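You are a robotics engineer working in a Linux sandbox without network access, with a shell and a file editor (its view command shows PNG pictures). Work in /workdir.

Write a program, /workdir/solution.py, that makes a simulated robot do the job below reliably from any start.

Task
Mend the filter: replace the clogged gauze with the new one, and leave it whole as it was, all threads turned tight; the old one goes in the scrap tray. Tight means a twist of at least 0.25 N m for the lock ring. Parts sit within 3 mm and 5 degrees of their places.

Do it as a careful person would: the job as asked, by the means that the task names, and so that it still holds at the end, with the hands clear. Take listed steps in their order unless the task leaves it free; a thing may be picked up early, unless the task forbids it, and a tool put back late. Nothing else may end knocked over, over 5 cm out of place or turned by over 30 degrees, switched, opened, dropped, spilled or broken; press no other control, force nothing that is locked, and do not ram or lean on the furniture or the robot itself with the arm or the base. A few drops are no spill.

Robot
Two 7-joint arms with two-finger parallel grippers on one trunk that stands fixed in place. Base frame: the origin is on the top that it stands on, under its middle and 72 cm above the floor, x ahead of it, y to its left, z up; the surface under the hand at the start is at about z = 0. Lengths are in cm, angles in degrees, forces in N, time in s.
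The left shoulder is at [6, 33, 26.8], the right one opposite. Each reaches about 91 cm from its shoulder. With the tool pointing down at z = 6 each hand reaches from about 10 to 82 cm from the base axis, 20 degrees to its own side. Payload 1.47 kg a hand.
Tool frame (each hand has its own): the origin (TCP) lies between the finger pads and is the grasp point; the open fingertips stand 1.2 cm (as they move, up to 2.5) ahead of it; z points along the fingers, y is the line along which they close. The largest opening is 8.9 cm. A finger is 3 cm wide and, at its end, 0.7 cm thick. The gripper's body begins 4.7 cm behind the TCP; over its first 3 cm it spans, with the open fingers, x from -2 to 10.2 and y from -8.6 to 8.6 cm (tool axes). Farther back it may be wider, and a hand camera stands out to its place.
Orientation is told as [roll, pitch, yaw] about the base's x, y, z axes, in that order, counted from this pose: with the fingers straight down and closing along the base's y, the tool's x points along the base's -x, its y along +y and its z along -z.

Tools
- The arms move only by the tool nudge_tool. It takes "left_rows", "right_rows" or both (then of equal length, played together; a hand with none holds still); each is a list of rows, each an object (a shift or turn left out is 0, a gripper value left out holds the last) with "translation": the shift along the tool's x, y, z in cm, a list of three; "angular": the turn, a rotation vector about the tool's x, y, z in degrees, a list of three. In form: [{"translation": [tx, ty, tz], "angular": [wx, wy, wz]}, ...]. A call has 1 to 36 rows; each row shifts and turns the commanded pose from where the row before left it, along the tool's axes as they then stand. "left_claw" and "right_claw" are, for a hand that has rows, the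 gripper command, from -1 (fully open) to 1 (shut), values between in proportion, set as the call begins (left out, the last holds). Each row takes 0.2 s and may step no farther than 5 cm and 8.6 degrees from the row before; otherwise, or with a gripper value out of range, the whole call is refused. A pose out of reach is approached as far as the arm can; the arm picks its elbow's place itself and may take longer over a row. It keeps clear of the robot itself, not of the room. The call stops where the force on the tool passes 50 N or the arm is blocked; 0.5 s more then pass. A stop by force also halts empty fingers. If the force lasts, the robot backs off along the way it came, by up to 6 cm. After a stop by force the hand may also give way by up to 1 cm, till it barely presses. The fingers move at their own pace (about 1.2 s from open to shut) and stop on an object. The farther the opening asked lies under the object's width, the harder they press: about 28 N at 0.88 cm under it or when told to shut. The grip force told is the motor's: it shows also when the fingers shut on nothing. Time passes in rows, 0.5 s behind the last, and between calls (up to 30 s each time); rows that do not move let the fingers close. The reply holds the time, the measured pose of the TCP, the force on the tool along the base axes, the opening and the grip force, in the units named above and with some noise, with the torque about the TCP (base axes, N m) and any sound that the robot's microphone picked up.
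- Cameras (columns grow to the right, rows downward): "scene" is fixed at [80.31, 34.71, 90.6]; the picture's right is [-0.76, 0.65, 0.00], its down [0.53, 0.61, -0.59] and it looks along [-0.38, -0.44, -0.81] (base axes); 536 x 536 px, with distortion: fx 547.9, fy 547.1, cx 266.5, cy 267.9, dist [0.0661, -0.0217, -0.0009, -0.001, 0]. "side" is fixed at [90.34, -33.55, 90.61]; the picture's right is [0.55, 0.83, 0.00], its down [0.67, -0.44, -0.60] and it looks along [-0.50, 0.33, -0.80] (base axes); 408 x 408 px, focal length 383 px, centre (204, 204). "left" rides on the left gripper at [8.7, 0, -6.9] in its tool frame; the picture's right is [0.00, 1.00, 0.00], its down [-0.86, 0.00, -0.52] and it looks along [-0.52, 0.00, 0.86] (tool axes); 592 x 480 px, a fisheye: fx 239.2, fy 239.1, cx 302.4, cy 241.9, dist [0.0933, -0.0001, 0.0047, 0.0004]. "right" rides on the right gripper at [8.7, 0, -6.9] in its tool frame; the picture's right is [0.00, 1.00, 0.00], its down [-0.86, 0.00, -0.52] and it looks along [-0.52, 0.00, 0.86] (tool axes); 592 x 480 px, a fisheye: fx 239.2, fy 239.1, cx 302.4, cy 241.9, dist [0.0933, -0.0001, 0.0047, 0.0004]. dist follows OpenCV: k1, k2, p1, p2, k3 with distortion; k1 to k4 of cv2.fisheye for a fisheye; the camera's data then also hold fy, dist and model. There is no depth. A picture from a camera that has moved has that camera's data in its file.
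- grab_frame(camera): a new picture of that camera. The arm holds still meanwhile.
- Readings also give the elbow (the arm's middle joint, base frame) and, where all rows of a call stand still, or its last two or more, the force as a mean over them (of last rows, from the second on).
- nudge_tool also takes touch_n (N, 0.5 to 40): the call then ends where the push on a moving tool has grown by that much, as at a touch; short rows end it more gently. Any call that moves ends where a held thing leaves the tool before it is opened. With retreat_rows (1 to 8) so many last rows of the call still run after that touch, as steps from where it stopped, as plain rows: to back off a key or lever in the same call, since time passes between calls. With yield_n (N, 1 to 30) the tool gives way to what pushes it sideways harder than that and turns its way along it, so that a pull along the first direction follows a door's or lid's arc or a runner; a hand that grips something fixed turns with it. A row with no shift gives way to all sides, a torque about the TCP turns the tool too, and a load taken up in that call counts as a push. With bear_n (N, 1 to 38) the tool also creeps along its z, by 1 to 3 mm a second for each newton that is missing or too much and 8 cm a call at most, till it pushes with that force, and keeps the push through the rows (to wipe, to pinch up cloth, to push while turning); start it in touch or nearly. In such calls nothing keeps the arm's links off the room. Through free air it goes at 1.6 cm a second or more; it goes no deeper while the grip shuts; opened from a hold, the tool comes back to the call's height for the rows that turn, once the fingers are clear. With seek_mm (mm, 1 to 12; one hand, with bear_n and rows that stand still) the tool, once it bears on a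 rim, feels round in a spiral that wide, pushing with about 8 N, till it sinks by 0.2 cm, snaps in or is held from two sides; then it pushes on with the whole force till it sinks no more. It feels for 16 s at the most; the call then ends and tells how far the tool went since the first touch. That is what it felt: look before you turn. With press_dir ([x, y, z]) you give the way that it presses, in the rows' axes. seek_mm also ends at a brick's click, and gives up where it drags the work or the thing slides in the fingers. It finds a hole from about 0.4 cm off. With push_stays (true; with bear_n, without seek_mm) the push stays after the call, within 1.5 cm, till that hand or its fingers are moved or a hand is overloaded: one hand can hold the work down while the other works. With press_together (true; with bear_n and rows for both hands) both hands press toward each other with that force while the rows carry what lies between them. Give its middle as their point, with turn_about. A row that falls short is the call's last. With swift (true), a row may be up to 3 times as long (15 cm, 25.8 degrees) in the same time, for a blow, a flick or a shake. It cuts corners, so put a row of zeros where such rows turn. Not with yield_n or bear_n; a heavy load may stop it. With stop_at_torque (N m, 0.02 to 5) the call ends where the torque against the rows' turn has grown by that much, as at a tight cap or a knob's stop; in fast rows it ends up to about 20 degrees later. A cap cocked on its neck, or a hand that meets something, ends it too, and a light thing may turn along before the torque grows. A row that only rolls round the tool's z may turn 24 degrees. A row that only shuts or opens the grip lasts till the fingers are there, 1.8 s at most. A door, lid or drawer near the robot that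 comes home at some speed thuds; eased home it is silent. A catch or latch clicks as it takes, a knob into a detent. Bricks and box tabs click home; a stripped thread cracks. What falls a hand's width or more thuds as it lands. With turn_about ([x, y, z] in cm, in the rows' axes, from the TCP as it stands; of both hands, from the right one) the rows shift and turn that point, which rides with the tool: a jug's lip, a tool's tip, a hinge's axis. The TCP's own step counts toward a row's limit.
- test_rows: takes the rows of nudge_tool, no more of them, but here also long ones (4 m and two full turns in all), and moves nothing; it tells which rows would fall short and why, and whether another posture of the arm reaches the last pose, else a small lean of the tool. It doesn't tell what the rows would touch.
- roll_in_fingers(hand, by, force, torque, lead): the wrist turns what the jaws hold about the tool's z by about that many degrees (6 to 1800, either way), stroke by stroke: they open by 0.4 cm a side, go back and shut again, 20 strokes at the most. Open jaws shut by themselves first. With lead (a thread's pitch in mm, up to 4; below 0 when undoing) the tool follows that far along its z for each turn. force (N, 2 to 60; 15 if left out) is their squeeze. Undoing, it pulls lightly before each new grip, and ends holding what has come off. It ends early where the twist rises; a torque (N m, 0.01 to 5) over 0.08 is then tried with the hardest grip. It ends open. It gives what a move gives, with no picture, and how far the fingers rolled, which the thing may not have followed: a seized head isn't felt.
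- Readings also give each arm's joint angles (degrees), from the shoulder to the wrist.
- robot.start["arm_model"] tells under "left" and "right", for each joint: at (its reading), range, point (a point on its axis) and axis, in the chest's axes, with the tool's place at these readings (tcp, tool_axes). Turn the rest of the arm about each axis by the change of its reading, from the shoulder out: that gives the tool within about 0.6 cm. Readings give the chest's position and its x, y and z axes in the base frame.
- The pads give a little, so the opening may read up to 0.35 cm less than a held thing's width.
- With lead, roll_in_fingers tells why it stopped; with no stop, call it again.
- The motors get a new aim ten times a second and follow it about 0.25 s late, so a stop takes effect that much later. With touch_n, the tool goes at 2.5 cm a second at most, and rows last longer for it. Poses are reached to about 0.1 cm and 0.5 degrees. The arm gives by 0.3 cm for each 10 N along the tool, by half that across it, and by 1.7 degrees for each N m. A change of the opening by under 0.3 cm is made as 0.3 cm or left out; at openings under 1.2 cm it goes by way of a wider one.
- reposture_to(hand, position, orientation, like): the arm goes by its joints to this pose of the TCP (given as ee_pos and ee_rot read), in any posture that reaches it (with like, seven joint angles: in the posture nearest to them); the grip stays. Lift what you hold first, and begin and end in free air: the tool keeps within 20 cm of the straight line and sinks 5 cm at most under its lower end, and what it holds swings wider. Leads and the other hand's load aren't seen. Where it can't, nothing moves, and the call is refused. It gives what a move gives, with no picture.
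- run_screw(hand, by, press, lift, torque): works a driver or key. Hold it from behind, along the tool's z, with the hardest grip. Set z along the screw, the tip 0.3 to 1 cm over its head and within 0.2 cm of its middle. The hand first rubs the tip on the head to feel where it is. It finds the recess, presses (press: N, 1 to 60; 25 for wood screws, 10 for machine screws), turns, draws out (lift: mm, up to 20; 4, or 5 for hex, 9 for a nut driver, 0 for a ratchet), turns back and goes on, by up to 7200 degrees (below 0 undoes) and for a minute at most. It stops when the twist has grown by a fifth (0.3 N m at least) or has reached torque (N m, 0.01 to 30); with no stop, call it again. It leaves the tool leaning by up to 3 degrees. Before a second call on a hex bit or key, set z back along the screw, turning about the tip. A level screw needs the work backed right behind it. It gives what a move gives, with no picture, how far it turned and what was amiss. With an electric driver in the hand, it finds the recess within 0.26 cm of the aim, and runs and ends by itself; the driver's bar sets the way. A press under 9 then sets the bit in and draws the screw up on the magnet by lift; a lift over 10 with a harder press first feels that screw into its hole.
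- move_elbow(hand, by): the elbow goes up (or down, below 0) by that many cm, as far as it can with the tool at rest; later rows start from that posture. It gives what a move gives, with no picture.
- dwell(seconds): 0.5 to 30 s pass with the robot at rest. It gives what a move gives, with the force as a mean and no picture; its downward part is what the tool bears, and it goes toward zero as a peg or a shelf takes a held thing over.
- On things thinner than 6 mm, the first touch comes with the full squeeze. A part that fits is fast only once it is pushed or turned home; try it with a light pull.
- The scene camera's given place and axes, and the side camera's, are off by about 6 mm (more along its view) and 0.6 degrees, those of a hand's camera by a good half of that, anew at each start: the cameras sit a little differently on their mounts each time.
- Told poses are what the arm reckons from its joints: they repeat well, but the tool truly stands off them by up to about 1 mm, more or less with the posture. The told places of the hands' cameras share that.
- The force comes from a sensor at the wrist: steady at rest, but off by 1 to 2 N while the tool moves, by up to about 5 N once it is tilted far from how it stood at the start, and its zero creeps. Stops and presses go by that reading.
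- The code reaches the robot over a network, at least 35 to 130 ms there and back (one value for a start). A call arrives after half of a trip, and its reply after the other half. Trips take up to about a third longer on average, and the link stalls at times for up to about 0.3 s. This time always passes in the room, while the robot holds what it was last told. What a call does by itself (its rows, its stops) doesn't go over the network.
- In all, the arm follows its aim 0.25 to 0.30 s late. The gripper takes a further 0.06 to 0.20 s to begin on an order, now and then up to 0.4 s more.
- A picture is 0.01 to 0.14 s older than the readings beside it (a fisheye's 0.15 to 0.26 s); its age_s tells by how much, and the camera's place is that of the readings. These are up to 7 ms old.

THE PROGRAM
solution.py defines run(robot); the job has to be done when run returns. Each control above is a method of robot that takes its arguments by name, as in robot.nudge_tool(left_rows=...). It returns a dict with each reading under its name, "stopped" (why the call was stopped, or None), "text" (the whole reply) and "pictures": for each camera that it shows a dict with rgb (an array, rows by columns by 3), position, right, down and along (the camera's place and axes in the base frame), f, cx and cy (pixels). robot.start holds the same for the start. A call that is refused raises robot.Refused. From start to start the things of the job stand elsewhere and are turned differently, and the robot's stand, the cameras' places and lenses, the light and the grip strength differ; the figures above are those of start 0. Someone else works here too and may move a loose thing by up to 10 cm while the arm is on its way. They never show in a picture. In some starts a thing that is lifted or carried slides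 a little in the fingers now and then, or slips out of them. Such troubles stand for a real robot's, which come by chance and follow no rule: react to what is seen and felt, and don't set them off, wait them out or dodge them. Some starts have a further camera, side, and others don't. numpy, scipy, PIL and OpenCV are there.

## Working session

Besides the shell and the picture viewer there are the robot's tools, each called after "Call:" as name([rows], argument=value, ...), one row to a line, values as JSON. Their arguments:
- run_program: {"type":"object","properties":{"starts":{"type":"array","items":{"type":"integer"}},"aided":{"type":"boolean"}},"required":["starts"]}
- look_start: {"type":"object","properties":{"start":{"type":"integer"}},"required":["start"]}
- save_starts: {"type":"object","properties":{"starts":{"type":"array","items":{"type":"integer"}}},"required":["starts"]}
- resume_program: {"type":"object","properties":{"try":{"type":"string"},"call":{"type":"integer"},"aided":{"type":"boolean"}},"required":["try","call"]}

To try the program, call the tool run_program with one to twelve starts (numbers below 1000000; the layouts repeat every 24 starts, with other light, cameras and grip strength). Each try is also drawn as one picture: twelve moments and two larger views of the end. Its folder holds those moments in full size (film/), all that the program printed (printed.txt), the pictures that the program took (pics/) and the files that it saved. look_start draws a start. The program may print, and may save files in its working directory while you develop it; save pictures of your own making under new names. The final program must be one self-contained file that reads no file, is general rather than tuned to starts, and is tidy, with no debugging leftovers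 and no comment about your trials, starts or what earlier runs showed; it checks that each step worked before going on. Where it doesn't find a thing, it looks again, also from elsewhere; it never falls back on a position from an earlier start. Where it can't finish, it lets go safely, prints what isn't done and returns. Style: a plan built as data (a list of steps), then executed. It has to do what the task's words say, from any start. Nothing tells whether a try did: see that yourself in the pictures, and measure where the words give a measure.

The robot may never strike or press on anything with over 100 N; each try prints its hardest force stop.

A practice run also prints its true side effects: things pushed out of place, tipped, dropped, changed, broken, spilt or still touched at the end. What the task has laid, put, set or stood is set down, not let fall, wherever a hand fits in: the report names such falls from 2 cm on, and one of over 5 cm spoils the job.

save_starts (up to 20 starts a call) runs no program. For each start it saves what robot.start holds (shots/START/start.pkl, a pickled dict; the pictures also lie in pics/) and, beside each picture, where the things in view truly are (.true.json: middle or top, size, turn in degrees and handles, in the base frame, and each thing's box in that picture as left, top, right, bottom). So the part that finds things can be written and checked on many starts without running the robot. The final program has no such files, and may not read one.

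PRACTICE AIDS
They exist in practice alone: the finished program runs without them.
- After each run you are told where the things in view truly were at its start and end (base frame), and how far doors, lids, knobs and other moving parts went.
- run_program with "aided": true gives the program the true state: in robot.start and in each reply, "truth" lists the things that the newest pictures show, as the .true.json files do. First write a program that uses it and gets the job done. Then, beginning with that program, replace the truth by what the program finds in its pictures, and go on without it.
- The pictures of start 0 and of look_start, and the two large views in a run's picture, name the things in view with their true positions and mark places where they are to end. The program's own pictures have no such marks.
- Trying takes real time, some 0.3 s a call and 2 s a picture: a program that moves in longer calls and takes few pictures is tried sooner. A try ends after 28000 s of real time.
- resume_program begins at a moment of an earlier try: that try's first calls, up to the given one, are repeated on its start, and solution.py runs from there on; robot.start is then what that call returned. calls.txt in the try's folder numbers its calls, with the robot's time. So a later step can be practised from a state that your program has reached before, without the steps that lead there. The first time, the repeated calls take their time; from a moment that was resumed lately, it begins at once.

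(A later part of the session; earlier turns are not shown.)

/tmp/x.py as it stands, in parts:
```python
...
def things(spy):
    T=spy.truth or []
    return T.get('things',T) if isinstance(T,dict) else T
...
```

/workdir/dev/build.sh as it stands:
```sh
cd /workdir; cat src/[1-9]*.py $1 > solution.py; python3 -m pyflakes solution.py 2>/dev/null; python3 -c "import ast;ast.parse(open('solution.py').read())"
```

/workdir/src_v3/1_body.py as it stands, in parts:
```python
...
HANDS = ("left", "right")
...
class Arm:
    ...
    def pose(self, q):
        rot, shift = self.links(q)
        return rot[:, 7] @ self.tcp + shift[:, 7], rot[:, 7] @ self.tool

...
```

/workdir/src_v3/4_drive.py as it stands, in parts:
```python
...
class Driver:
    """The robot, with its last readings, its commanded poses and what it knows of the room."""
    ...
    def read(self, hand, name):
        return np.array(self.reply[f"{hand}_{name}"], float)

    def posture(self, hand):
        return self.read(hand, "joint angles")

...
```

View /workdir/runs/057_start134/film.png

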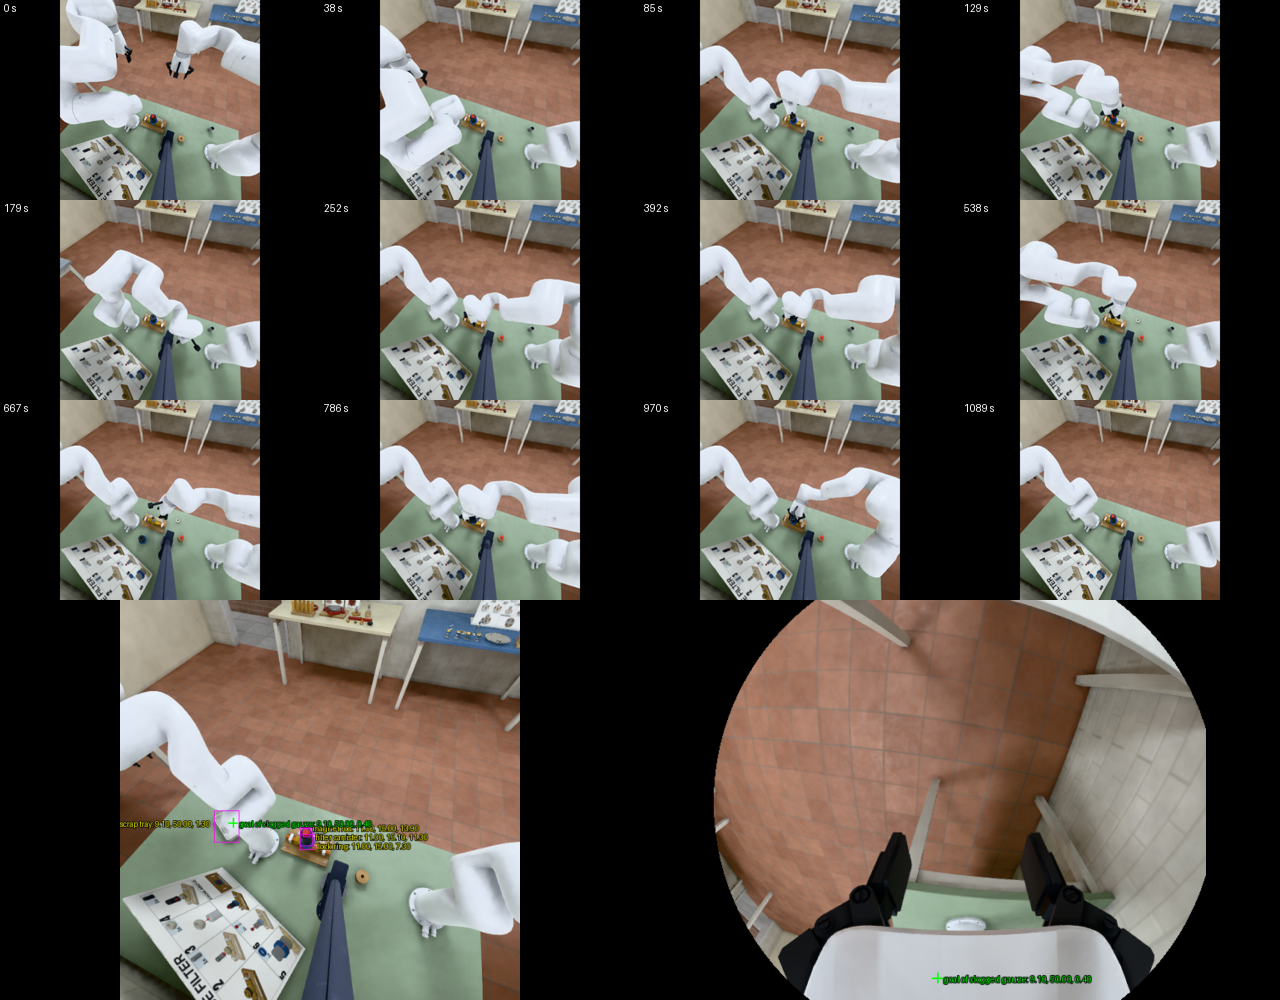

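View /workdir/runs/057_start142/film.png

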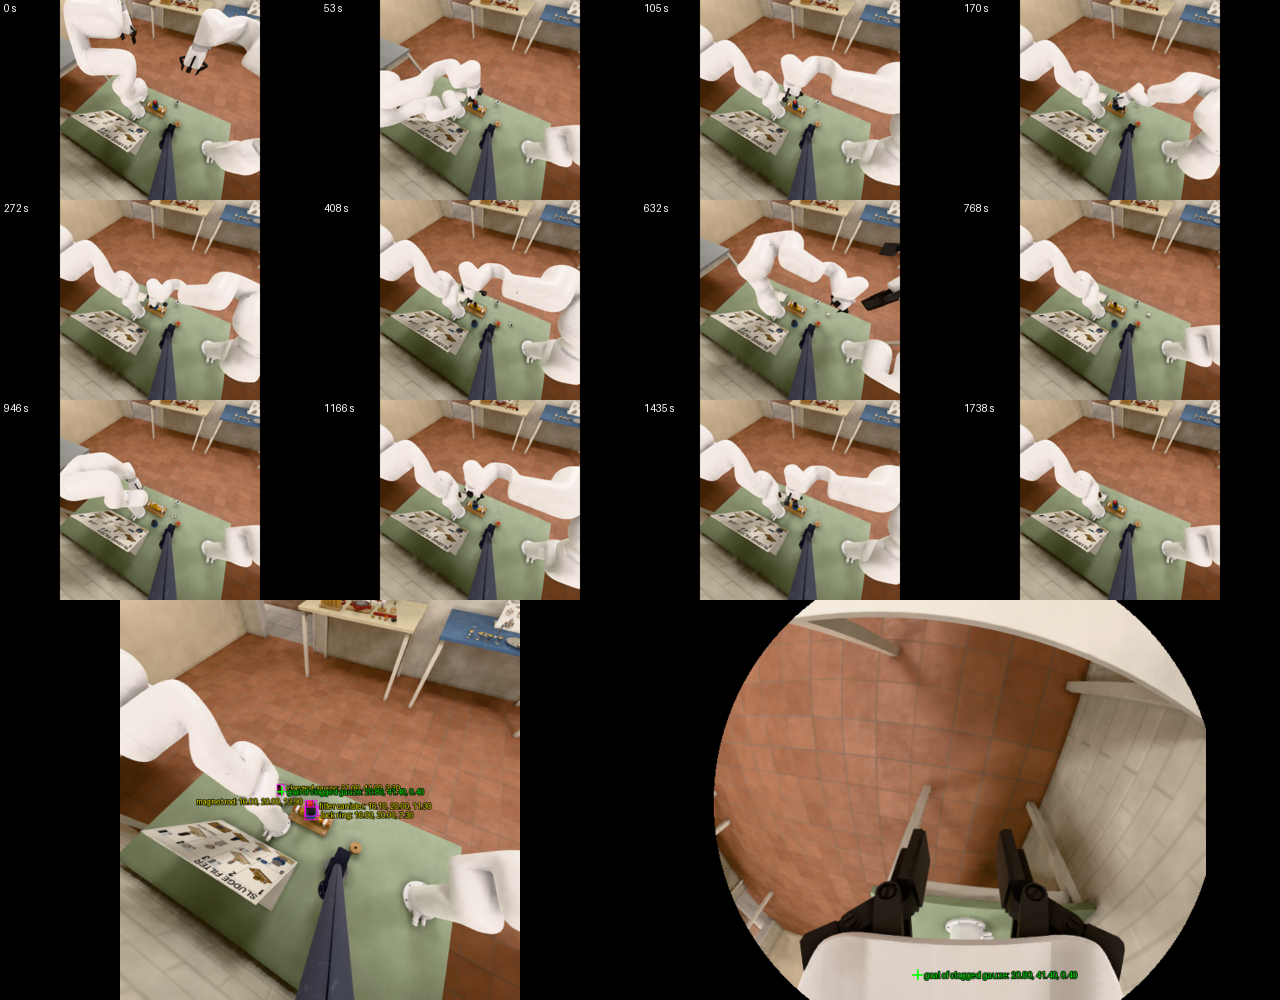

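```bash
cd /workdir; for s in 132 134 136 137 139 142; do echo $s; ls runs/057_start$s/pics | tr '\n' ' '; echo; done
```

```text
132
000_left.json 000_left.png 000_right.json 000_right.png 000_scene.json 000_scene.png 000_side.json 000_side.png 003_left.json 003_left.png 008_right.json 008_right.png 012_left.json 012_left.png 017_right.json 017_right.png 030_left.json 030_left.png 034_left.json 034_left.png 037_left.json 037_left.png 042_left.json 042_left.png 045_left.json 045_left.png 060_right.json 060_right.png 065_right.json 065_right.png 070_right.json 070_right.png 073_right.json 073_right.png 079_right.json 079_right.png 085_right.json 085_right.png 101_right.json 101_right.png 124_right.json 124_right.png 131_right.json 131_right.png 158_right.json 158_right.png 221_right.json 221_right.png 234_right.json 234_right.png 238_right.json 238_right.png 252_right.json 252_right.png 257_right.json 257_right.png 274_right.json 274_right.png 277_right.json 277_right.png 291_right.json 291_right.png 303_left.json 303_left.png 317_left.json 317_left.png 331_left.json 331_left.png 340_right.json 340_right.png 358_right.json 358_right.png 379_right.json 379_right.png 383_right.json 383_right.png 405_right.json 405_right.png 411_right.json 411_right.png 413_scene.json 413_scene.png 415_right.json 415_right.png 417_left.json 417_left.png 419_side.json 419_side.png 421_left.json 421_left.png 432_left.json 432_left.png 436_left.json 436_left.png 439_left.json 439_left.png 450_right.json 450_right.png 465_right.json 465_right.png 484_right.json 484_right.png 489_right.json 489_right.png 511_right.json 511_right.png 524_right.json 524_right.png 529_right.json 529_right.png 589_right.json 589_right.png 621_right.json 621_right.png 635_right.json 635_right.png 651_right.json 651_right.png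 
134
000_left.json 000_left.png 000_right.json 000_right.png 000_scene.json 000_scene.png 000_side.json 000_side.png 005_left.json 005_left.png 011_right.json 011_right.png 014_left.json 014_left.png 018_right.json 018_right.png 036_left.json 036_left.png 040_left.json 040_left.png 043_left.json 043_left.png 048_left.json 048_left.png 052_left.json 052_left.png 068_right.json 068_right.png 073_right.json 073_right.png 077_right.json 077_right.png 082_right.json 082_right.png 085_right.json 085_right.png 099_left.json 099_left.png 119_left.json 119_left.png 142_left.json 142_left.png 148_left.json 148_left.png 178_right.json 178_right.png 262_right.json 262_right.png 283_right.json 283_right.png 286_right.json 286_right.png 299_right.json 299_right.png 304_right.json 304_right.png 324_right.json 324_right.png 327_right.json 327_right.png 347_right.json 347_right.png 359_left.json 359_left.png 382_left.json 382_left.png 395_left.json 395_left.png 403_right.json 403_right.png 417_right.json 417_right.png 466_right.json 466_right.png 471_right.json 471_right.png 486_right.json 486_right.png 503_right.json 503_right.png 508_right.json 508_right.png 524_right.json 524_right.png 543_right.json 543_right.png 548_right.json 548_right.png 624_right.json 624_right.png 700_left.json 700_left.png 720_left.json 720_left.png 743_left.json 743_left.png 
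136
000_left.json 000_left.png 000_right.json 000_right.png 000_scene.json 000_scene.png 000_side.json 000_side.png 004_left.json 004_left.png 008_right.json 008_right.png 013_left.json 013_left.png 023_right.json 023_right.png 041_left.json 041_left.png 045_left.json 045_left.png 048_left.json 048_left.png 052_left.json 052_left.png 056_left.json 056_left.png 068_right.json 068_right.png 072_right.json 072_right.png 076_right.json 076_right.png 079_right.json 079_right.png 083_right.json 083_right.png 088_right.json 088_right.png 103_right.json 103_right.png 126_right.json 126_right.png 132_right.json 132_right.png 155_right.json 155_right.png 203_right.json 203_right.png 218_right.json 218_right.png 222_right.json 222_right.png 237_right.json 237_right.png 241_right.json 241_right.png 258_right.json 258_right.png 261_right.json 261_right.png 268_right.json 268_right.png 270_scene.json 270_scene.png 272_right.json 272_right.png 274_left.json 274_left.png 276_side.json 276_side.png 281_left.json 281_left.png 289_left.json 289_left.png 292_left.json 292_left.png 295_left.json 295_left.png 305_right.json 305_right.png 322_right.json 322_right.png 326_right.json 326_right.png 339_right.json 339_right.png 350_right.json 350_right.png 356_right.json 356_right.png 375_right.json 375_right.png 431_right.json 431_right.png 435_right.json 435_right.png 454_right.json 454_right.png 476_right.json 476_right.png 481_right.json 481_right.png 495_right.json 495_right.png 511_right.json 511_right.png 515_right.json 515_right.png 553_right.json 553_right.png 582_right.json 582_right.png 595_right.json 595_right.png 612_right.json 612_right.png 
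137
000_left.json 000_left.png 000_right.json 000_right.png 000_scene.json 000_scene.png 000_side.json 000_side.png 006_left.json 006_left.png 010_right.json 010_right.png 014_left.json 014_left.png 018_right.json 018_right.png 028_left.json 028_left.png 032_left.json 032_left.png 035_left.json 035_left.png 039_left.json 039_left.png 042_left.json 042_left.png 057_right.json 057_right.png 064_right.json 064_right.png 067_right.json 067_right.png 074_right.json 074_right.png 077_right.json 077_right.png 091_left.json 091_left.png 107_left.json 107_left.png 122_left.json 122_left.png 143_left.json 143_left.png 150_left.json 150_left.png 183_right.json 183_right.png 273_right.json 273_right.png 286_right.json 286_right.png 292_right.json 292_right.png 311_right.json 311_right.png 315_right.json 315_right.png 332_right.json 332_right.png 335_right.json 335_right.png 351_right.json 351_right.png 365_left.json 365_left.png 380_left.json 380_left.png 391_left.json 391_left.png 401_left.json 401_left.png 421_left.json 421_left.png 437_left.json 437_left.png 450_right.json 450_right.png 471_right.json 471_right.png 487_right.json 487_right.png 492_right.json 492_right.png 510_right.json 510_right.png 524_right.json 524_right.png 528_right.json 528_right.png 607_right.json 607_right.png 635_right.json 635_right.png 651_right.json 651_right.png 676_right.json 676_right.png 
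139
000_left.json 000_left.png 000_right.json 000_right.png 000_scene.json 000_scene.png 000_side.json 000_side.png 004_left.json 004_left.png 008_right.json 008_right.png 012_left.json 012_left.png 016_right.json 016_right.png 023_left.json 023_left.png 028_left.json 028_left.png 032_left.json 032_left.png 037_left.json 037_left.png 044_left.json 044_left.png 060_right.json 060_right.png 064_right.json 064_right.png 067_right.json 067_right.png 071_right.json 071_right.png 074_right.json 074_right.png 079_right.json 079_right.png 105_right.json 105_right.png 121_right.json 121_right.png 131_right.json 131_right.png 164_left.json 164_left.png 255_left.json 255_left.png 268_left.json 268_left.png 272_left.json 272_left.png 293_left.json 293_left.png 297_left.json 297_left.png 314_left.json 314_left.png 320_left.json 320_left.png 334_left.json 334_left.png 346_right.json 346_right.png 369_right.json 369_right.png 381_right.json 381_right.png 393_left.json 393_left.png 408_left.json 408_left.png 422_left.json 422_left.png 427_left.json 427_left.png 446_left.json 446_left.png 454_left.json 454_left.png 456_scene.json 456_scene.png 458_right.json 458_right.png 460_left.json 460_left.png 462_side.json 462_side.png 465_left.json 465_left.png 471_left.json 471_left.png 475_left.json 475_left.png 478_left.json 478_left.png 482_left.json 482_left.png 497_left.json 497_left.png 518_left.json 518_left.png 522_left.json 522_left.png 535_left.json 535_left.png 548_left.json 548_left.png 553_left.json 553_left.png 631_left.json 631_left.png 677_left.json 677_left.png 695_left.json 695_left.png 728_left.json 728_left.png 
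142
000_left.json 000_left.png 000_right.json 000_right.png 000_scene.json 000_scene.png 000_side.json 000_side.png 005_left.json 005_left.png 010_right.json 010_right.png 014_left.json 014_left.png 017_right.json 017_right.png 029_left.json 029_left.png 033_left.json 033_left.png 036_left.json 036_left.png 040_left.json 040_left.png 043_left.json 043_left.png 058_right.json 058_right.png 063_right.json 063_right.png 068_right.json 068_right.png 071_right.json 071_right.png 076_right.json 076_right.png 081_right.json 081_right.png 097_right.json 097_right.png 111_right.json 111_right.png 1145_right.json 1145_right.png 1162_right.json 1162_right.png 1167_right.json 1167_right.png 1181_right.json 1181_right.png 118_right.json 118_right.png 1199_right.json 1199_right.png 149_right.json 149_right.png 216_right.json 216_right.png 233_right.json 233_right.png 237_right.json 237_right.png 252_right.json 252_right.png 257_right.json 257_right.png 274_right.json 274_right.png 282_right.json 282_right.png 284_scene.json 284_scene.png 286_right.json 286_right.png 288_left.json 288_left.png 290_side.json 290_side.png 292_left.json 292_left.png 295_right.json 295_right.png 307_left.json 307_left.png 312_left.json 312_left.png 316_left.json 316_left.png 345_right.json 345_right.png 360_scene.json 360_scene.png 362_right.json 362_right.png 364_left.json 364_left.png 366_side.json 366_side.png 370_left.json 370_left.png 379_left.json 379_left.png 382_left.json 382_left.png 386_left.json 386_left.png 390_right.json 390_right.png 396_left.json 396_left.png 399_left.json 399_left.png 402_left.json 402_left.png 406_left.json 406_left.png 410_left.json 410_left.png 413_left.json 413_left.png 416_left.json 416_left.png 422_right.json 422_right.png 448_right.json 448_right.png 475_right.json 475_right.png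 480_right.json 480_right.png 484_left.json 484_left.png 496_left.json 496_left.png 499_left.json 499_left.png 503_left.json 503_left.png 507_right.json 507_right.png 515_left.json 515_left.png 525_scene.json 525_scene.png 527_right.json 527_right.png 529_left.json 529_left.png 531_side.json 531_side.png 536_left.json 536_left.png 541_left.json 541_left.png 545_left.json 545_left.png 548_left.json 548_left.png 553_right.json 553_right.png 559_left.json 559_left.png 562_left.json 562_left.png 565_left.json 565_left.png 591_right.json 591_right.png 603_right.json 603_right.png 613_left.json 613_left.png 626_left.json 626_left.png 638_left.json 638_left.png 647_right.json 647_right.png 668_right.json 668_right.png 680_right.json 680_right.png 685_right.json 685_right.png 703_right.json 703_right.png 721_right.json 721_right.png 725_right.json 725_right.png 751_right.json 751_right.png 770_right.json 770_right.png 776_right.json 776_right.png 832_right.json 832_right.png 892_right.json 892_right.png 906_right.json 906_right.png 
```

```bash
cd /workdir; cat > dev/sheet.py <<'EOF'
import sys,cv2,numpy as np
out=sys.argv[1]; tiles=[]
for a in sys.argv[2:]:
    run,name=a.split(':'); im=cv2.imread(f'/workdir/runs/{run}/pics/{name}.png')
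    h,w=im.shape[:2]
    if name.endswith(('left','right')): im=im[110:430,140:460]
    im=cv2.resize(im,(400,400),interpolation=cv2.INTER_CUBIC)
    cv2.putText(im,run[-3:]+' '+name,(4,18),0,0.6,(0,0,255),2); tiles.append(im)
while len(tiles)%4: tiles.append(np.zeros_like(tiles[0]))
cv2.imwrite(out,np.vstack([np.hstack(tiles[i:i+4]) for i in range(0,len(tiles),4)]))
EOF
python3 dev/sheet.py view/s1.png 057_start134:382_left 057_start134:395_left 057_start132:291_right 057_start132:383_right 057_start132:405_right 057_start132:411_right 057_start139:334_left 057_start139:427_left 057_start139:446_left 057_start139:454_left 057_start137:107_left 057_start137:122_left
python3 dev/sheet.py view/s2.png 057_start137:143_left 057_start137:150_left 057_start137:635_right 057_start137:651_right 057_start142:892_right 057_start142:906_right 057_start142:1145_right 057_start142:1162_right 057_start142:1167_right 057_start142:1181_right 057_start142:1199_right 057_start142:274_right
```

```text
(no output)
```

View /workdir/view/s1.png

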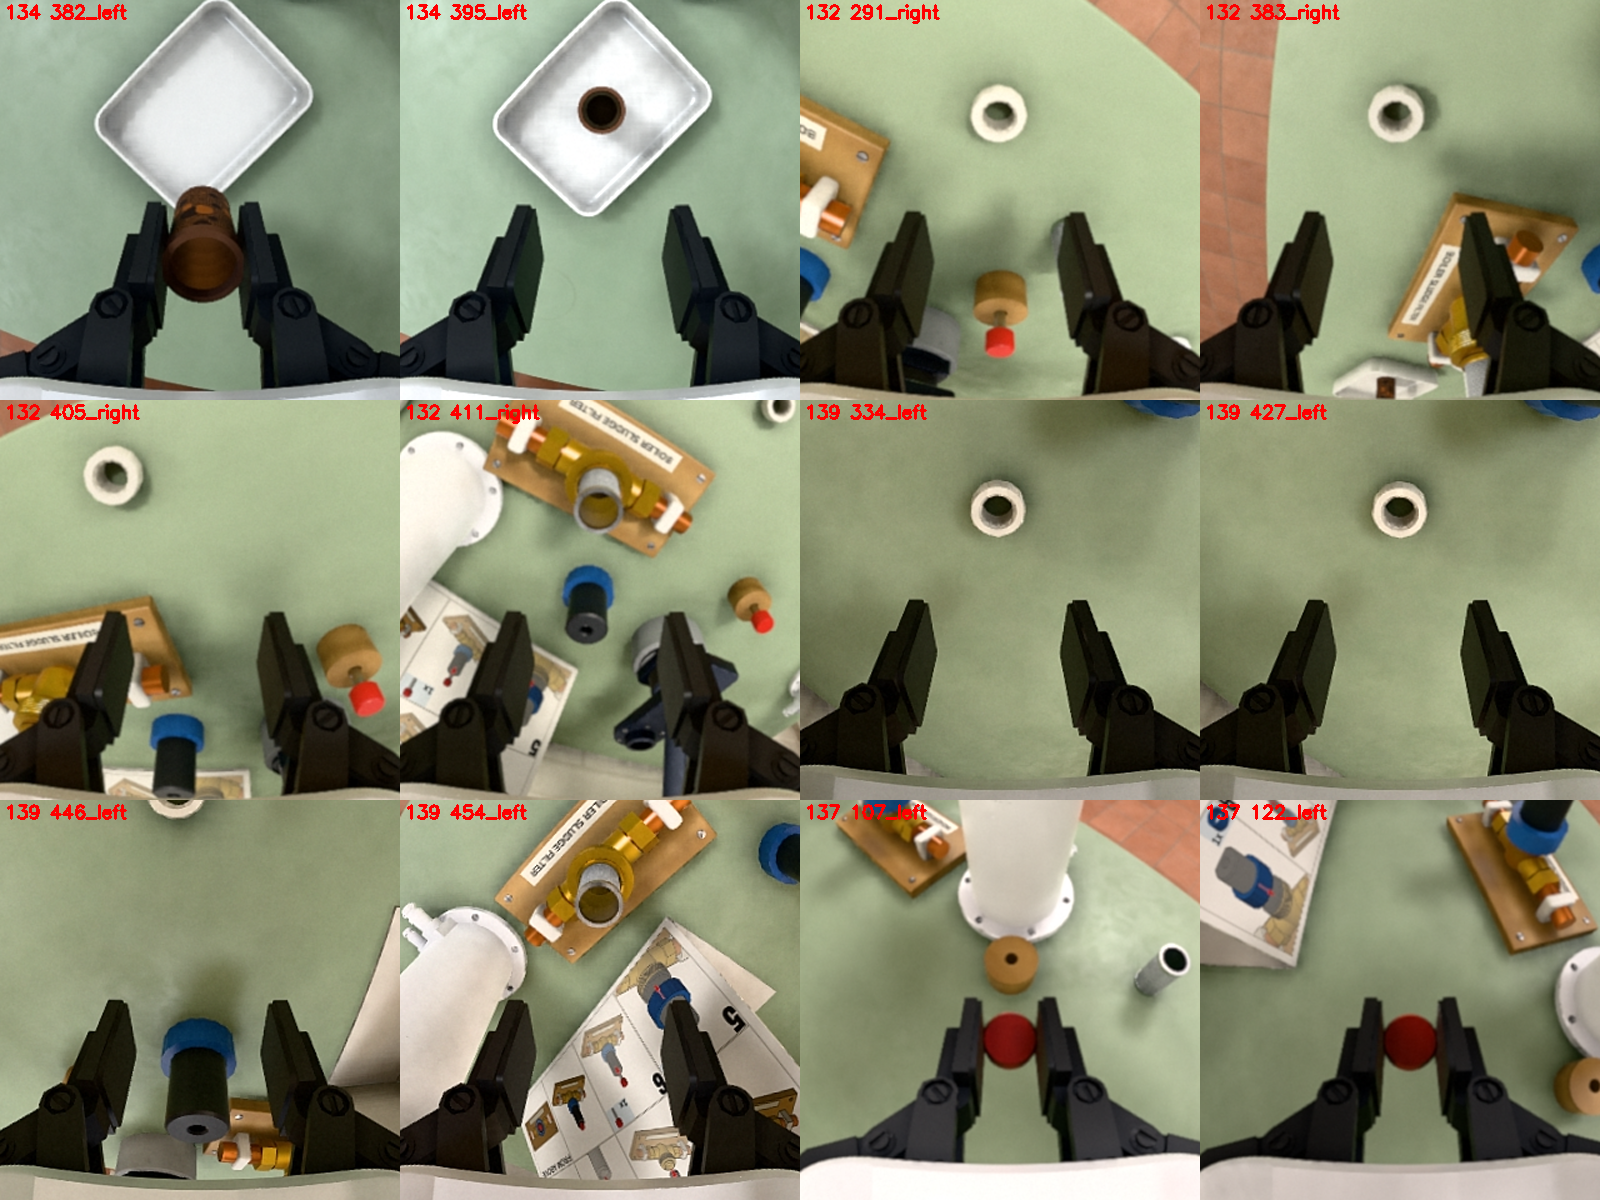

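View /workdir/view/s2.png

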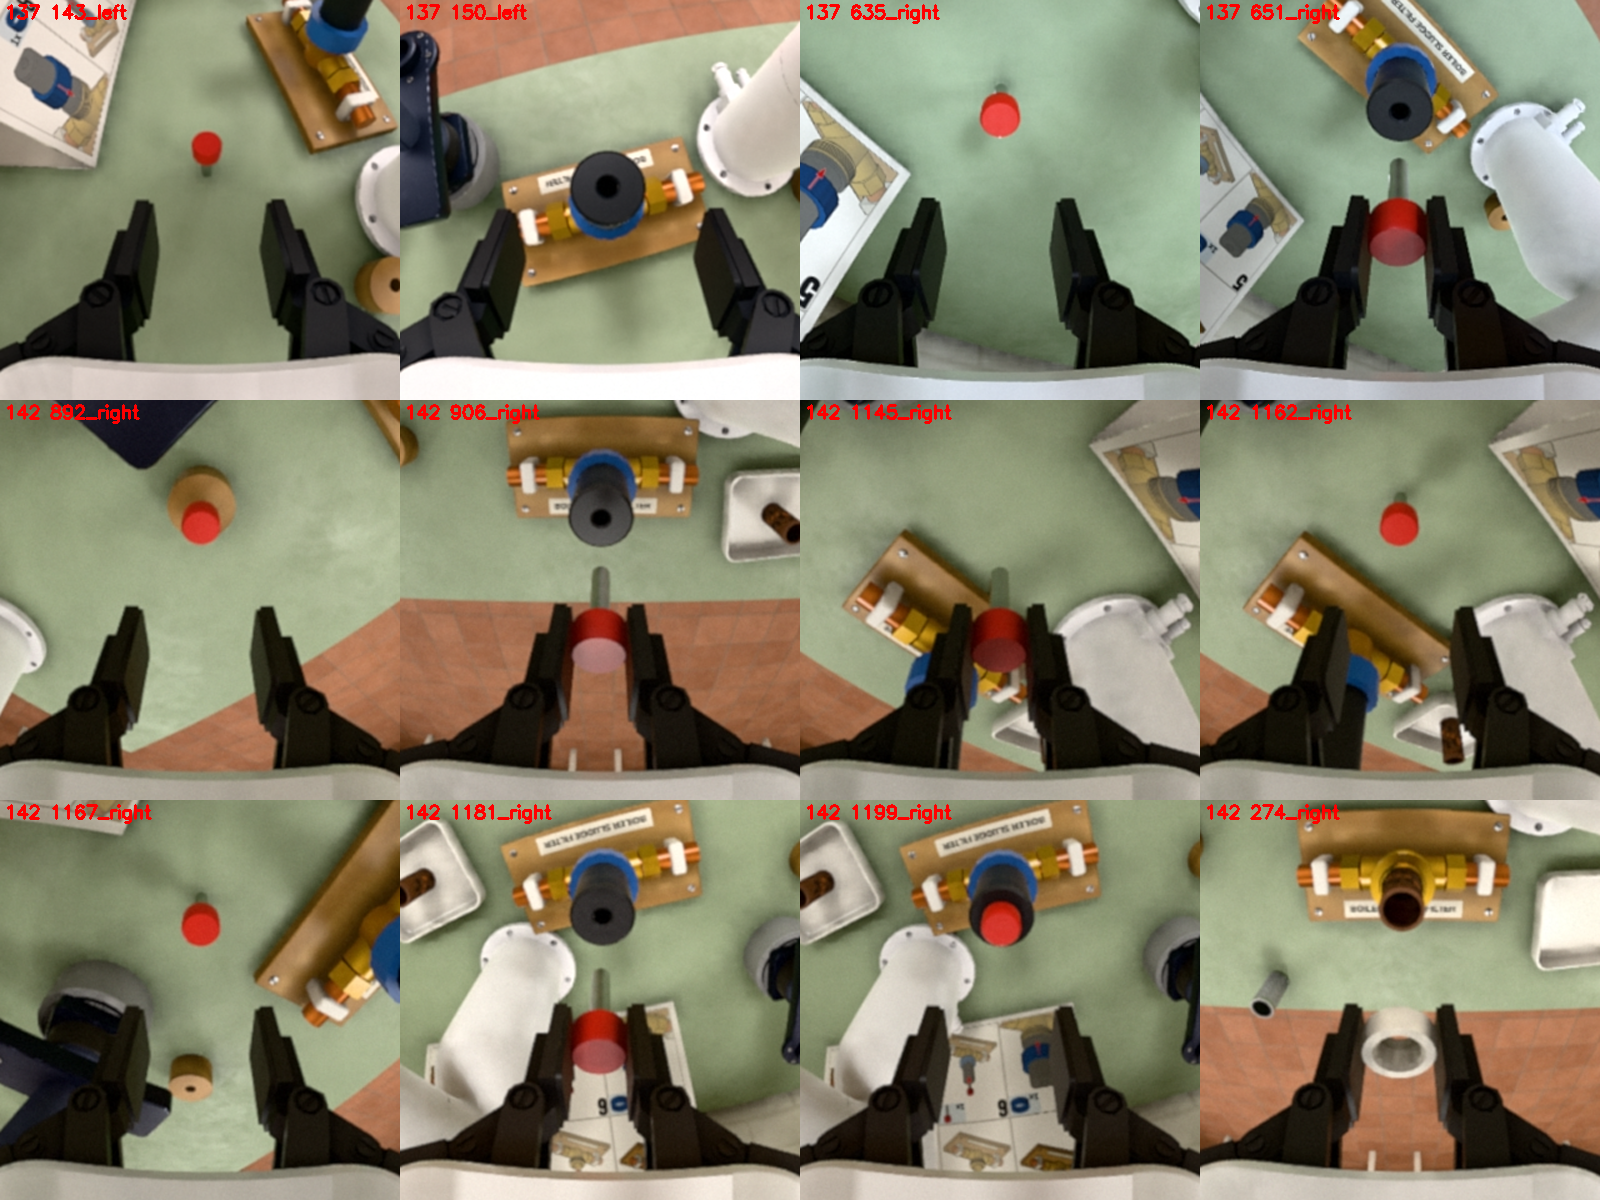

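```bash
cd /workdir; grep -n grab_frame runs/057_start142/calls.txt | tail -9; sed -n 845,900p runs/057_start142/calls.txt | tr '\n' ';'; echo; cat dev/x0.py; tail -3 runs/057_start143/calls.txt; grep grab_frame runs/057_start137/calls.txt | sed -n 14,20p; awk 'length>120' solution.py
```

```text
694:694 1167.6 s grab_frame
749:749 1281.9 s grab_frame
808:808 1350.7 s grab_frame
821:821 1370.4 s grab_frame
1057:1057 1649.5 s grab_frame
1074:1074 1671.4 s grab_frame
1078:1078 1677.2 s grab_frame
1092:1092 1699.9 s grab_frame
1110:1110 1729.7 s grab_frame
845 1399.1 s dwell;846 1400.8 s nudge_tool;847 1402.2 s nudge_tool;848 1403.0 s nudge_tool;849 1404.1 s dwell;850 1404.9 s nudge_tool;851 1406.0 s dwell;852 1406.8 s nudge_tool;853 1407.9 s dwell;854 1408.7 s nudge_tool;855 1409.8 s dwell;856 1410.6 s nudge_tool;857 1411.7 s dwell;858 1413.5 s nudge_tool;859 1414.9 s nudge_tool;860 1415.8 s nudge_tool;861 1416.8 s dwell;862 1417.7 s nudge_tool;863 1418.8 s dwell;864 1419.6 s nudge_tool;865 1420.7 s dwell;866 1422.7 s nudge_tool;867 1424.1 s nudge_tool;868 1425.2 s nudge_tool;869 1426.2 s dwell;870 1429.5 s nudge_tool;871 1430.9 s nudge_tool;872 1431.9 s nudge_tool;873 1433.0 s dwell;874 1433.8 s nudge_tool;875 1434.9 s dwell;876 1435.7 s nudge_tool;877 1436.8 s dwell;878 1437.6 s nudge_tool;879 1438.7 s dwell;880 1440.7 s nudge_tool;881 1442.1 s nudge_tool;882 1442.9 s nudge_tool;883 1444.0 s dwell;884 1444.8 s nudge_tool;885 1445.9 s dwell;886 1448.0 s nudge_tool;887 1449.5 s nudge_tool;888 1450.5 s nudge_tool;889 1451.6 s dwell;890 1452.4 s nudge_tool;891 1453.5 s dwell;892 1454.3 s nudge_tool;893 1455.3 s dwell;894 1456.2 s nudge_tool;895 1457.2 s dwell;896 1458.1 s nudge_tool;897 1459.2 s dwell;898 1460.5 s nudge_tool;899 1461.9 s nudge_tool;900 1462.7 s nudge_tool;

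np.set_printoptions(precision=2, suppress=True, linewidth=220)
def things(r):
    T=r.get('truth') or []
    return T.get('things',T) if isinstance(T,dict) else T
def true(robot,cam,name):
    for t in things(robot.grab_frame(camera=cam)):
        if t['name']==name: return t
def tz(d,h,xy):
    lever,force=(d.pose(h)[0][:2]-xy)/100,d.read(h,'contact_force')
    return d.read(h,'torque')[2]+lever[0]*force[1]-lever[1]*force[0]
def az(d,h):
    a=d.pose(h)[1]; return np.degrees(np.arctan2(-a[0,1],a[1,1]))
555 871.0 s reposture_to
556 872.7 s reposture_to
557 875.0 s reposture_to
62 96.9 s grab_frame
73 122.9 s grab_frame
86 143.6 s grab_frame
98 172.5 s grab_frame
117 195.9 s grab_frame
123 205.4 s grab_frame
152 255.0 s grab_frame
    "gauze": {tilt: (z, [(1.17, 2.9, 2.9), (1.42, 2.9, -2.9), (1.17, -2.9, -2.9)]) for tilt, z in ((0, 2.9), (90, 1.45))},
        return Space(self.arms[work.hand], self.room, self.balls(idle, self.homes[idle]), balls_of(work.shape), work.near)
            drv.glide(hand, [pose(lift, radius * min(8 * s, 1, 8 - 8 * s) * heading(720 * s), np.interp(s, (0, 1), twists))
            drv.move(hand, *ring_pose(xy, azimuth, 3, max(drv.pose(hand)[0][2] - ring_pose(xy, 0.0)[0][2], 0)), step=1.0)
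```

```bash
cd /workdir; sed -n 820,846p runs/057_start142/calls.txt | tr '\n' ';'; echo; sed -n 98,118p runs/057_start137/calls.txt | tr '\n' ';'; cat > /tmp/x1.py <<'EOF'
def run(robot):
    d=Driver(robot)
    for h in HANDS: print(h,d.pose(h)[0],d.read(h,'ee_rot'),d.read(h,'contact_force'),d.read(h,'width'),d.read(h,'finger_force'),d.posture(h))
    print(robot.start['text'][-400:])
    seen={}
    for cam in ('right','left','scene'):
        for t in things(robot.grab_frame(camera=cam)): seen[t['name']]=t
    for t in seen.values(): print(t['name'],t.get('centre'),t.get('tilt'),t.get('foot_top_z'))
EOF
cat dev/x0.py /tmp/x1.py > /tmp/x.py; sh dev/build.sh /tmp/x.py
```

```text
820 1370.3 s dwell;821 1370.4 s grab_frame;822 1371.4 s nudge_tool;823 1373.2 s nudge_tool;824 1374.0 s nudge_tool;825 1375.1 s dwell;826 1375.9 s nudge_tool;827 1377.0 s dwell;828 1377.8 s nudge_tool;829 1378.9 s dwell;830 1379.7 s nudge_tool;831 1380.8 s dwell;832 1384.6 s nudge_tool;833 1386.0 s nudge_tool;834 1387.0 s nudge_tool;835 1388.1 s dwell;836 1388.9 s nudge_tool;837 1390.0 s dwell;838 1390.8 s nudge_tool;839 1391.9 s dwell;840 1393.6 s nudge_tool;841 1395.0 s nudge_tool;842 1396.0 s nudge_tool;843 1397.1 s dwell;844 1398.0 s nudge_tool;845 1399.1 s dwell;846 1400.8 s nudge_tool;
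98 172.5 s grab_frame;99 173.7 s nudge_tool;100 177.3 s nudge_tool;101 178.1 s nudge_tool;102 179.2 s dwell;103 180.0 s nudge_tool;104 181.0 s dwell;105 181.8 s nudge_tool;106 182.9 s dwell;107 183.7 s nudge_tool;108 184.7 s dwell;109 185.5 s nudge_tool;110 186.6 s dwell;111 189.8 s nudge_tool;112 191.2 s nudge_tool;113 192.6 s nudge_tool;114 193.6 s nudge_tool;115 194.8 s nudge_tool;116 195.9 s dwell;117 195.9 s grab_frame;118 199.6 s nudge_tool;
```

Call:
resume_program(try="057_start142", call=826, aided=true)

```text
start 142: the program ran to its end; ended at 1363 s after 3 calls; force stops 0; side effects: sf magnet is still touched; picture: runs/058_start142/film.png
truly, at the start (base frame, cm): gauze middle [30.0, 4.1, 2.9], turned -32.0 degrees; filter canister middle [16.0, 20.0, 11.3], turned 90.0 degrees; magnet rod middle [16.0, 20.0, 13.9], turned 90.0 degrees; lock ring middle [16.0, 20.0, 7.3], turned 90.0 degrees; scrap top [20.8, 41.4, 0.4], turned 97.0 degrees; magnet stand middle [12.0, -4.0, 1.5], turned 90.0 degrees
truly, at the end (base frame, cm): gauze middle [16.1, 20.0, 9.9], turned 119.0 degrees; filter canister middle [16.0, 20.0, 11.3], turned 89.0 degrees; magnet rod middle [16.0, 20.0, 19.0], turned 81.0 degrees; lock ring middle [16.0, 20.0, 7.3], turned -155.0 degrees; clogged gauze middle [21.0, 41.0, 3.3], turned 154.0 degrees; scrap top [20.8, 41.4, 0.4], turned 97.0 degrees; scrap tray middle [20.8, 41.4, 1.3], turned 97.0 degrees; magnet stand middle [12.0, -4.0, 1.5], turned 90.0 degrees; leaflet middle [-14.0, 36.4, 13.3], turned 90.0 degrees
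left [19.47 86.13 25.71] [  10.6    4.  -103.2] [ 0.4  0.6 -0.7] 5.07 0.1 [-115.4   14.2   39.6   99.7    1.8   65.3   -1.2]
right [16.03 20.06 22.95] [-0.1  0.2 -0.1] [ 0.  -0.1  0.1] 2.37 21.6 [  78.9   13.5    0.4   99.8    0.1   66.8 -100.7]
ht_contact_force: [0.0, -0.1, 0.1]
right_torque: [0.02, 0.01, -0.01]
right_width: 2.37
right_finger_force: 21.6
right_joint angles: [78.9, 13.5, 0.4, 99.8, 0.1, 66.8, -100.7]
right_elbow: [8.31, -21.3, 54.07]
right joints allow a turn about the tool's z of: [280.0, -80.0]
chest position: [0.01, 0.0, 26.79]
chest axes: [[1.0, 0.0, 0.0], [0.0, 1.0, 0.0], [0.0, 0.0, 1.0]]
head pan, tilt: [27.6, 62.7]
gauze [16.1, 20.0, 9.9] 0 [7.0, 12.8]
filter canister [16.0, 20.0, 11.3] 0 [7.4, 15.2]
magnet rod [16.0, 20.0, 19.0] 0 [15.9, 22.1]
lock ring [16.0, 20.0, 7.3] 0 [6.2, 8.5]
clogged gauze [21.0, 41.0, 3.3] 0 [0.4, 6.2]
scrap None None None
scrap tray [20.8, 41.4, 1.3] 0 [0.0, 2.5]
magnet stand [12.0, -4.0, 1.5] 0 [0.0, 3.0]
leaflet [-14.0, 36.4, 13.3] 0 [0.0, 26.5]
```

Call:
resume_program(try="057_start137", call=107, aided=true)

```text
start 137: the program ran to its end; ended at 184 s after 3 calls; force stops 0; side effects: sf magnet is still touched; picture: runs/059_start137/film.png
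truly, at the start (base frame, cm): gauze middle [4.2, 49.7, 2.9], turned 86.0 degrees; filter canister middle [9.0, 15.0, 11.3], turned -90.0 degrees; magnet rod middle [9.0, 15.0, 13.9], turned -90.0 degrees; lock ring middle [9.0, 15.0, 7.3], turned -90.0 degrees; scrap top [2.7, -16.7, 0.4], turned -125.0 degrees; leaflet middle [38.3, -2.2, 13.3], turned -107.0 degrees; magnet stand middle [13.0, 39.0, 1.5], turned -90.0 degrees
truly, at the end (base frame, cm): gauze middle [4.2, 49.7, 2.9], turned 86.0 degrees; filter canister middle [9.0, 15.0, 11.3], turned -90.0 degrees; magnet rod middle [25.0, 23.9, 3.9], turned -10.0 degrees; lock ring middle [9.0, 15.0, 7.3], turned -90.0 degrees; scrap top [2.7, -16.7, 0.4], turned -125.0 degrees; magnet stand middle [13.0, 39.0, 1.5], turned -90.0 degrees; leaflet middle [38.3, -2.2, 13.3], turned -107.0 degrees
left [25.29 25.14  8.  ] [ 0.  55.  75.1] [ 0.   0.1 -0.3] 2.4 24.3 [  17.1   -8.3  -39.7  163.7   40.5   67.  -157.1]
right [ 15.48 -86.65  21.63] [ -0.1  -0.1 100. ] [-0.4  0.1 -0.1] 6.02 0.0 [-78.8  14.9  -1.3 100.1   0.5  65.1  -0.4]
rot: [-0.1, -0.1, 100.0]
right_contact_force: [-0.4, 0.1, -0.1]
right_torque: [0.0, -0.05, 0.0]
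right_width: 6.02
right_finger_force: 0.0
right_joint angles: [-78.8, 14.9, -1.3, 100.1, 0.5, 65.1, -0.4]
right_elbow: [8.29, -45.39, 53.79]
left joints allow a turn about the tool's z of: [20.0, -330.0]
chest position: [-0.0, -0.01, 26.81]
chest axes: [[1.0, 0.0, 0.0], [0.0, 1.0, 0.0], [0.0, 0.0, 1.0]]
gauze [4.2, 49.7, 2.9] 0 [0.0, 5.8]
filter canister [9.0, 15.0, 11.3] 0 [7.4, 15.2]
magnet rod [25.0, 23.9, 3.9] 1 [0.8, 7.0]
lock ring [9.0, 15.0, 7.3] 0 [6.2, 8.5]
scrap None None None
magnet stand [13.0, 39.0, 1.5] 0 [0.0, 3.0]
leaflet [38.3, -2.2, 13.3] 0 [0.0, 26.5]
```

```bash
cd /workdir; sed -n 86,98p runs/057_start137/calls.txt | tr '\n' ';'; echo; sed -n 900,1057p runs/057_start142/calls.txt | awk '{printf "%s:%.1f%s ", $1, $2-p, ($4=="dwell"?"d":""); p=$2}'
```

```text
86 143.6 s grab_frame;87 145.2 s nudge_tool;88 147.8 s nudge_tool;89 148.6 s nudge_tool;90 149.6 s dwell;91 153.6 s nudge_tool;92 159.2 s nudge_tool;93 166.4 s nudge_tool;94 168.3 s reposture_to;95 169.6 s reposture_to;96 171.4 s reposture_to;97 172.4 s dwell;98 172.5 s grab_frame;
900:1462.7 901:1.1d 902:0.8 903:1.1d 904:0.8 905:1.1d 906:0.8 907:1.1d 908:0.8 909:1.1d 910:1.0 911:1.4 912:0.9 913:1.0d 914:0.9 915:1.1d 916:0.8 917:1.0d 918:0.9 919:1.1d 920:0.8 921:1.1d 922:1.2 923:1.5 924:1.0 925:1.1d 926:2.0 927:1.4 928:0.9 929:1.0d 930:0.8 931:1.1d 932:2.3 933:1.4 934:0.8 935:1.1d 936:0.8 937:1.1d 938:1.7 939:1.4 940:1.2 941:1.1d 942:2.1 943:1.4 944:0.8 945:1.1d 946:2.3 947:1.4 948:0.8 949:1.1d 950:0.8 951:1.1d 952:0.8 953:1.1d 954:2.2 955:1.4 956:1.0 957:1.1d 958:0.8 959:1.1d 960:0.8 961:1.1d 962:1.8 963:1.4 964:0.8 965:1.1d 966:0.8 967:1.1d 968:2.0 969:1.5 970:0.8 971:1.1d 972:2.0 973:1.5 974:1.0 975:1.0d 976:2.0 977:1.4 978:0.9 979:1.0d 980:0.9 981:1.1d 982:0.8 983:1.1d 984:2.0 985:1.4 986:0.8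 987:1.1d 988:0.8 989:1.1d 990:0.9 991:1.0d 992:0.9 993:1.1d 994:0.8 995:1.1d 996:1.8 997:1.4 998:1.1 999:1.0d 1000:2.1 1001:1.4 1002:0.8 1003:1.1d 1004:0.8 1005:1.1d 1006:0.8 1007:1.1d 1008:2.1 1009:1.5 1010:0.9 1011:1.0d 1012:2.1 1013:1.4 1014:1.0 1015:1.1d 1016:0.9 1017:1.0d 1018:0.8 1019:1.1d 1020:0.9 1021:1.0d 1022:0.9 1023:1.0d 1024:2.2 1025:1.4 1026:0.8 1027:1.1d 1028:2.0 1029:1.4 1030:0.8 1031:1.1d 1032:2.2 1033:1.4 1034:1.0 1035:1.1d 1036:0.8 1037:1.1d 1038:0.8 1039:1.1d 1040:0.8 1041:1.1d 1042:2.1 1043:1.4 1044:0.8 1045:1.1d 1046:0.8 1047:1.1d 1048:0.8 1049:1.1d 1050:2.0 1051:1.5 1052:3.0 1053:1.9 1054:1.0 1055:1.6 1056:1.2d 1057:0.0 
```

Call:
resume_program(try="057_start142", call=832, aided=true)

```text
start 142: the program ran to its end; ended at 1372 s after 3 calls; force stops 0; side effects: sf magnet is still touched; picture: runs/060_start142/film.png
truly, at the start (base frame, cm): gauze middle [30.0, 4.1, 2.9], turned -32.0 degrees; filter canister middle [16.0, 20.0, 11.3], turned 90.0 degrees; magnet rod middle [16.0, 20.0, 13.9], turned 90.0 degrees; lock ring middle [16.0, 20.0, 7.3], turned 90.0 degrees; scrap top [20.8, 41.4, 0.4], turned 97.0 degrees; magnet stand middle [12.0, -4.0, 1.5], turned 90.0 degrees
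truly, at the end (base frame, cm): filter canister middle [16.0, 20.0, 11.3], turned 89.0 degrees; magnet rod middle [16.1, 20.1, 18.1], turned 81.0 degrees; lock ring middle [16.0, 20.0, 7.3], turned -155.0 degrees; clogged gauze middle [21.0, 41.0, 3.3], turned 154.0 degrees; scrap top [20.8, 41.4, 0.4], turned 97.0 degrees; scrap tray middle [20.8, 41.4, 1.3], turned 97.0 degrees; magnet stand middle [12.0, -4.0, 1.5], turned 90.0 degrees; leaflet middle [-14.0, 36.4, 13.3], turned 90.0 degrees
left [19.47 86.13 25.71] [  10.6    4.  -103.3] [ 0.4  0.5 -0.7] 5.07 0.1 [-115.4   14.2   39.6   99.7    1.8   65.3   -1.2]
right [16.09 20.11 22.  ] [-0.1  0.2 -0.1] [-0.9 -0.5  0.2] 2.37 21.6 [  78.7   14.     0.6  100.7    0.1   65.4 -100.7]
5.4, -100.7]
right_elbow: [8.31, -21.1, 53.97]
right joints allow a turn about the tool's z of: [50.0, -80.0]
chest position: [0.01, 0.0, 26.79]
chest axes: [[1.0, 0.0, 0.0], [0.0, 1.0, 0.0], [0.0, 0.0, 1.0]]
head pan, tilt: [27.6, 62.7]
stopped in row 14 (right hand): the force on the tool changed by as much as was asked; the commanded pose now lies on the row's line, as far along as the tool got
filter canister [16.0, 20.0, 11.3] 0 [7.4, 15.2]
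magnet rod [16.1, 20.1, 18.1] 0 [15.0, 21.1]
lock ring [16.0, 20.0, 7.3] 0 [6.2, 8.5]
clogged gauze [21.0, 41.0, 3.3] 0 [0.4, 6.2]
scrap None None None
scrap tray [20.8, 41.4, 1.3] 0 [0.0, 2.5]
magnet stand [12.0, -4.0, 1.5] 0 [0.0, 3.0]
leaflet [-14.0, 36.4, 13.3] 0 [0.0, 26.5]
```

Call:
resume_program(try="057_start137", call=92, aided=true)

```text
start 137: the program ran to its end; ended at 159 s after 3 calls; force stops 0; side effects: sf magnet is still touched; picture: runs/061_start137/film.png
truly, at the start (base frame, cm): gauze middle [4.2, 49.7, 2.9], turned 86.0 degrees; filter canister middle [9.0, 15.0, 11.3], turned -90.0 degrees; magnet rod middle [9.0, 15.0, 13.9], turned -90.0 degrees; lock ring middle [9.0, 15.0, 7.3], turned -90.0 degrees; scrap top [2.7, -16.7, 0.4], turned -125.0 degrees; leaflet middle [38.3, -2.2, 13.3], turned -107.0 degrees; magnet stand middle [13.0, 39.0, 1.5], turned -90.0 degrees
truly, at the end (base frame, cm): gauze middle [4.2, 49.7, 2.9], turned 86.0 degrees; filter canister middle [9.0, 15.0, 11.3], turned -90.0 degrees; magnet rod middle [13.0, 39.1, 5.5], turned -40.0 degrees; lock ring middle [9.0, 15.0, 7.3], turned -90.0 degrees; scrap top [2.7, -16.7, 0.4], turned -125.0 degrees; magnet stand middle [13.0, 39.0, 1.5], turned -90.0 degrees
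left [13.85 39.98  9.64] [ 0.5 54.8 45.5] [-0.1  0.2  0. ] 2.4 24.4 [  39.9  -74.6  -90.8  150.9  -38.3  108.7 -122.8]
right [ 15.48 -86.66  21.63] [ -0.1  -0.1 100. ] [-0.2  0.2 -0.4] 6.02 0.0 [-78.8  14.9  -1.3 100.1   0.5  65.1  -0.3]
rot: [-0.1, -0.1, 100.0]
right_contact_force: [-0.2, 0.2, -0.4]
right_torque: [-0.02, -0.02, 0.0]
right_width: 6.02
right_finger_force: 0.0
right_joint angles: [-78.8, 14.9, -1.3, 100.1, 0.5, 65.1, -0.3]
right_elbow: [8.29, -45.39, 53.79]
left joints allow a turn about the tool's z of: [0.0, -30.0]
chest position: [-0.0, -0.01, 26.81]
chest axes: [[1.0, 0.0, 0.0], [0.0, 1.0, 0.0], [0.0, 0.0, 1.0]]
gauze [4.2, 49.7, 2.9] 0 [0.0, 5.8]
filter canister [9.0, 15.0, 11.3] 0 [7.4, 15.2]
magnet rod [13.0, 39.1, 5.5] 1 [2.4, 8.6]
lock ring [9.0, 15.0, 7.3] 0 [6.2, 8.5]
scrap None None None
magnet stand [13.0, 39.0, 1.5] 0 [0.0, 3.0]
```

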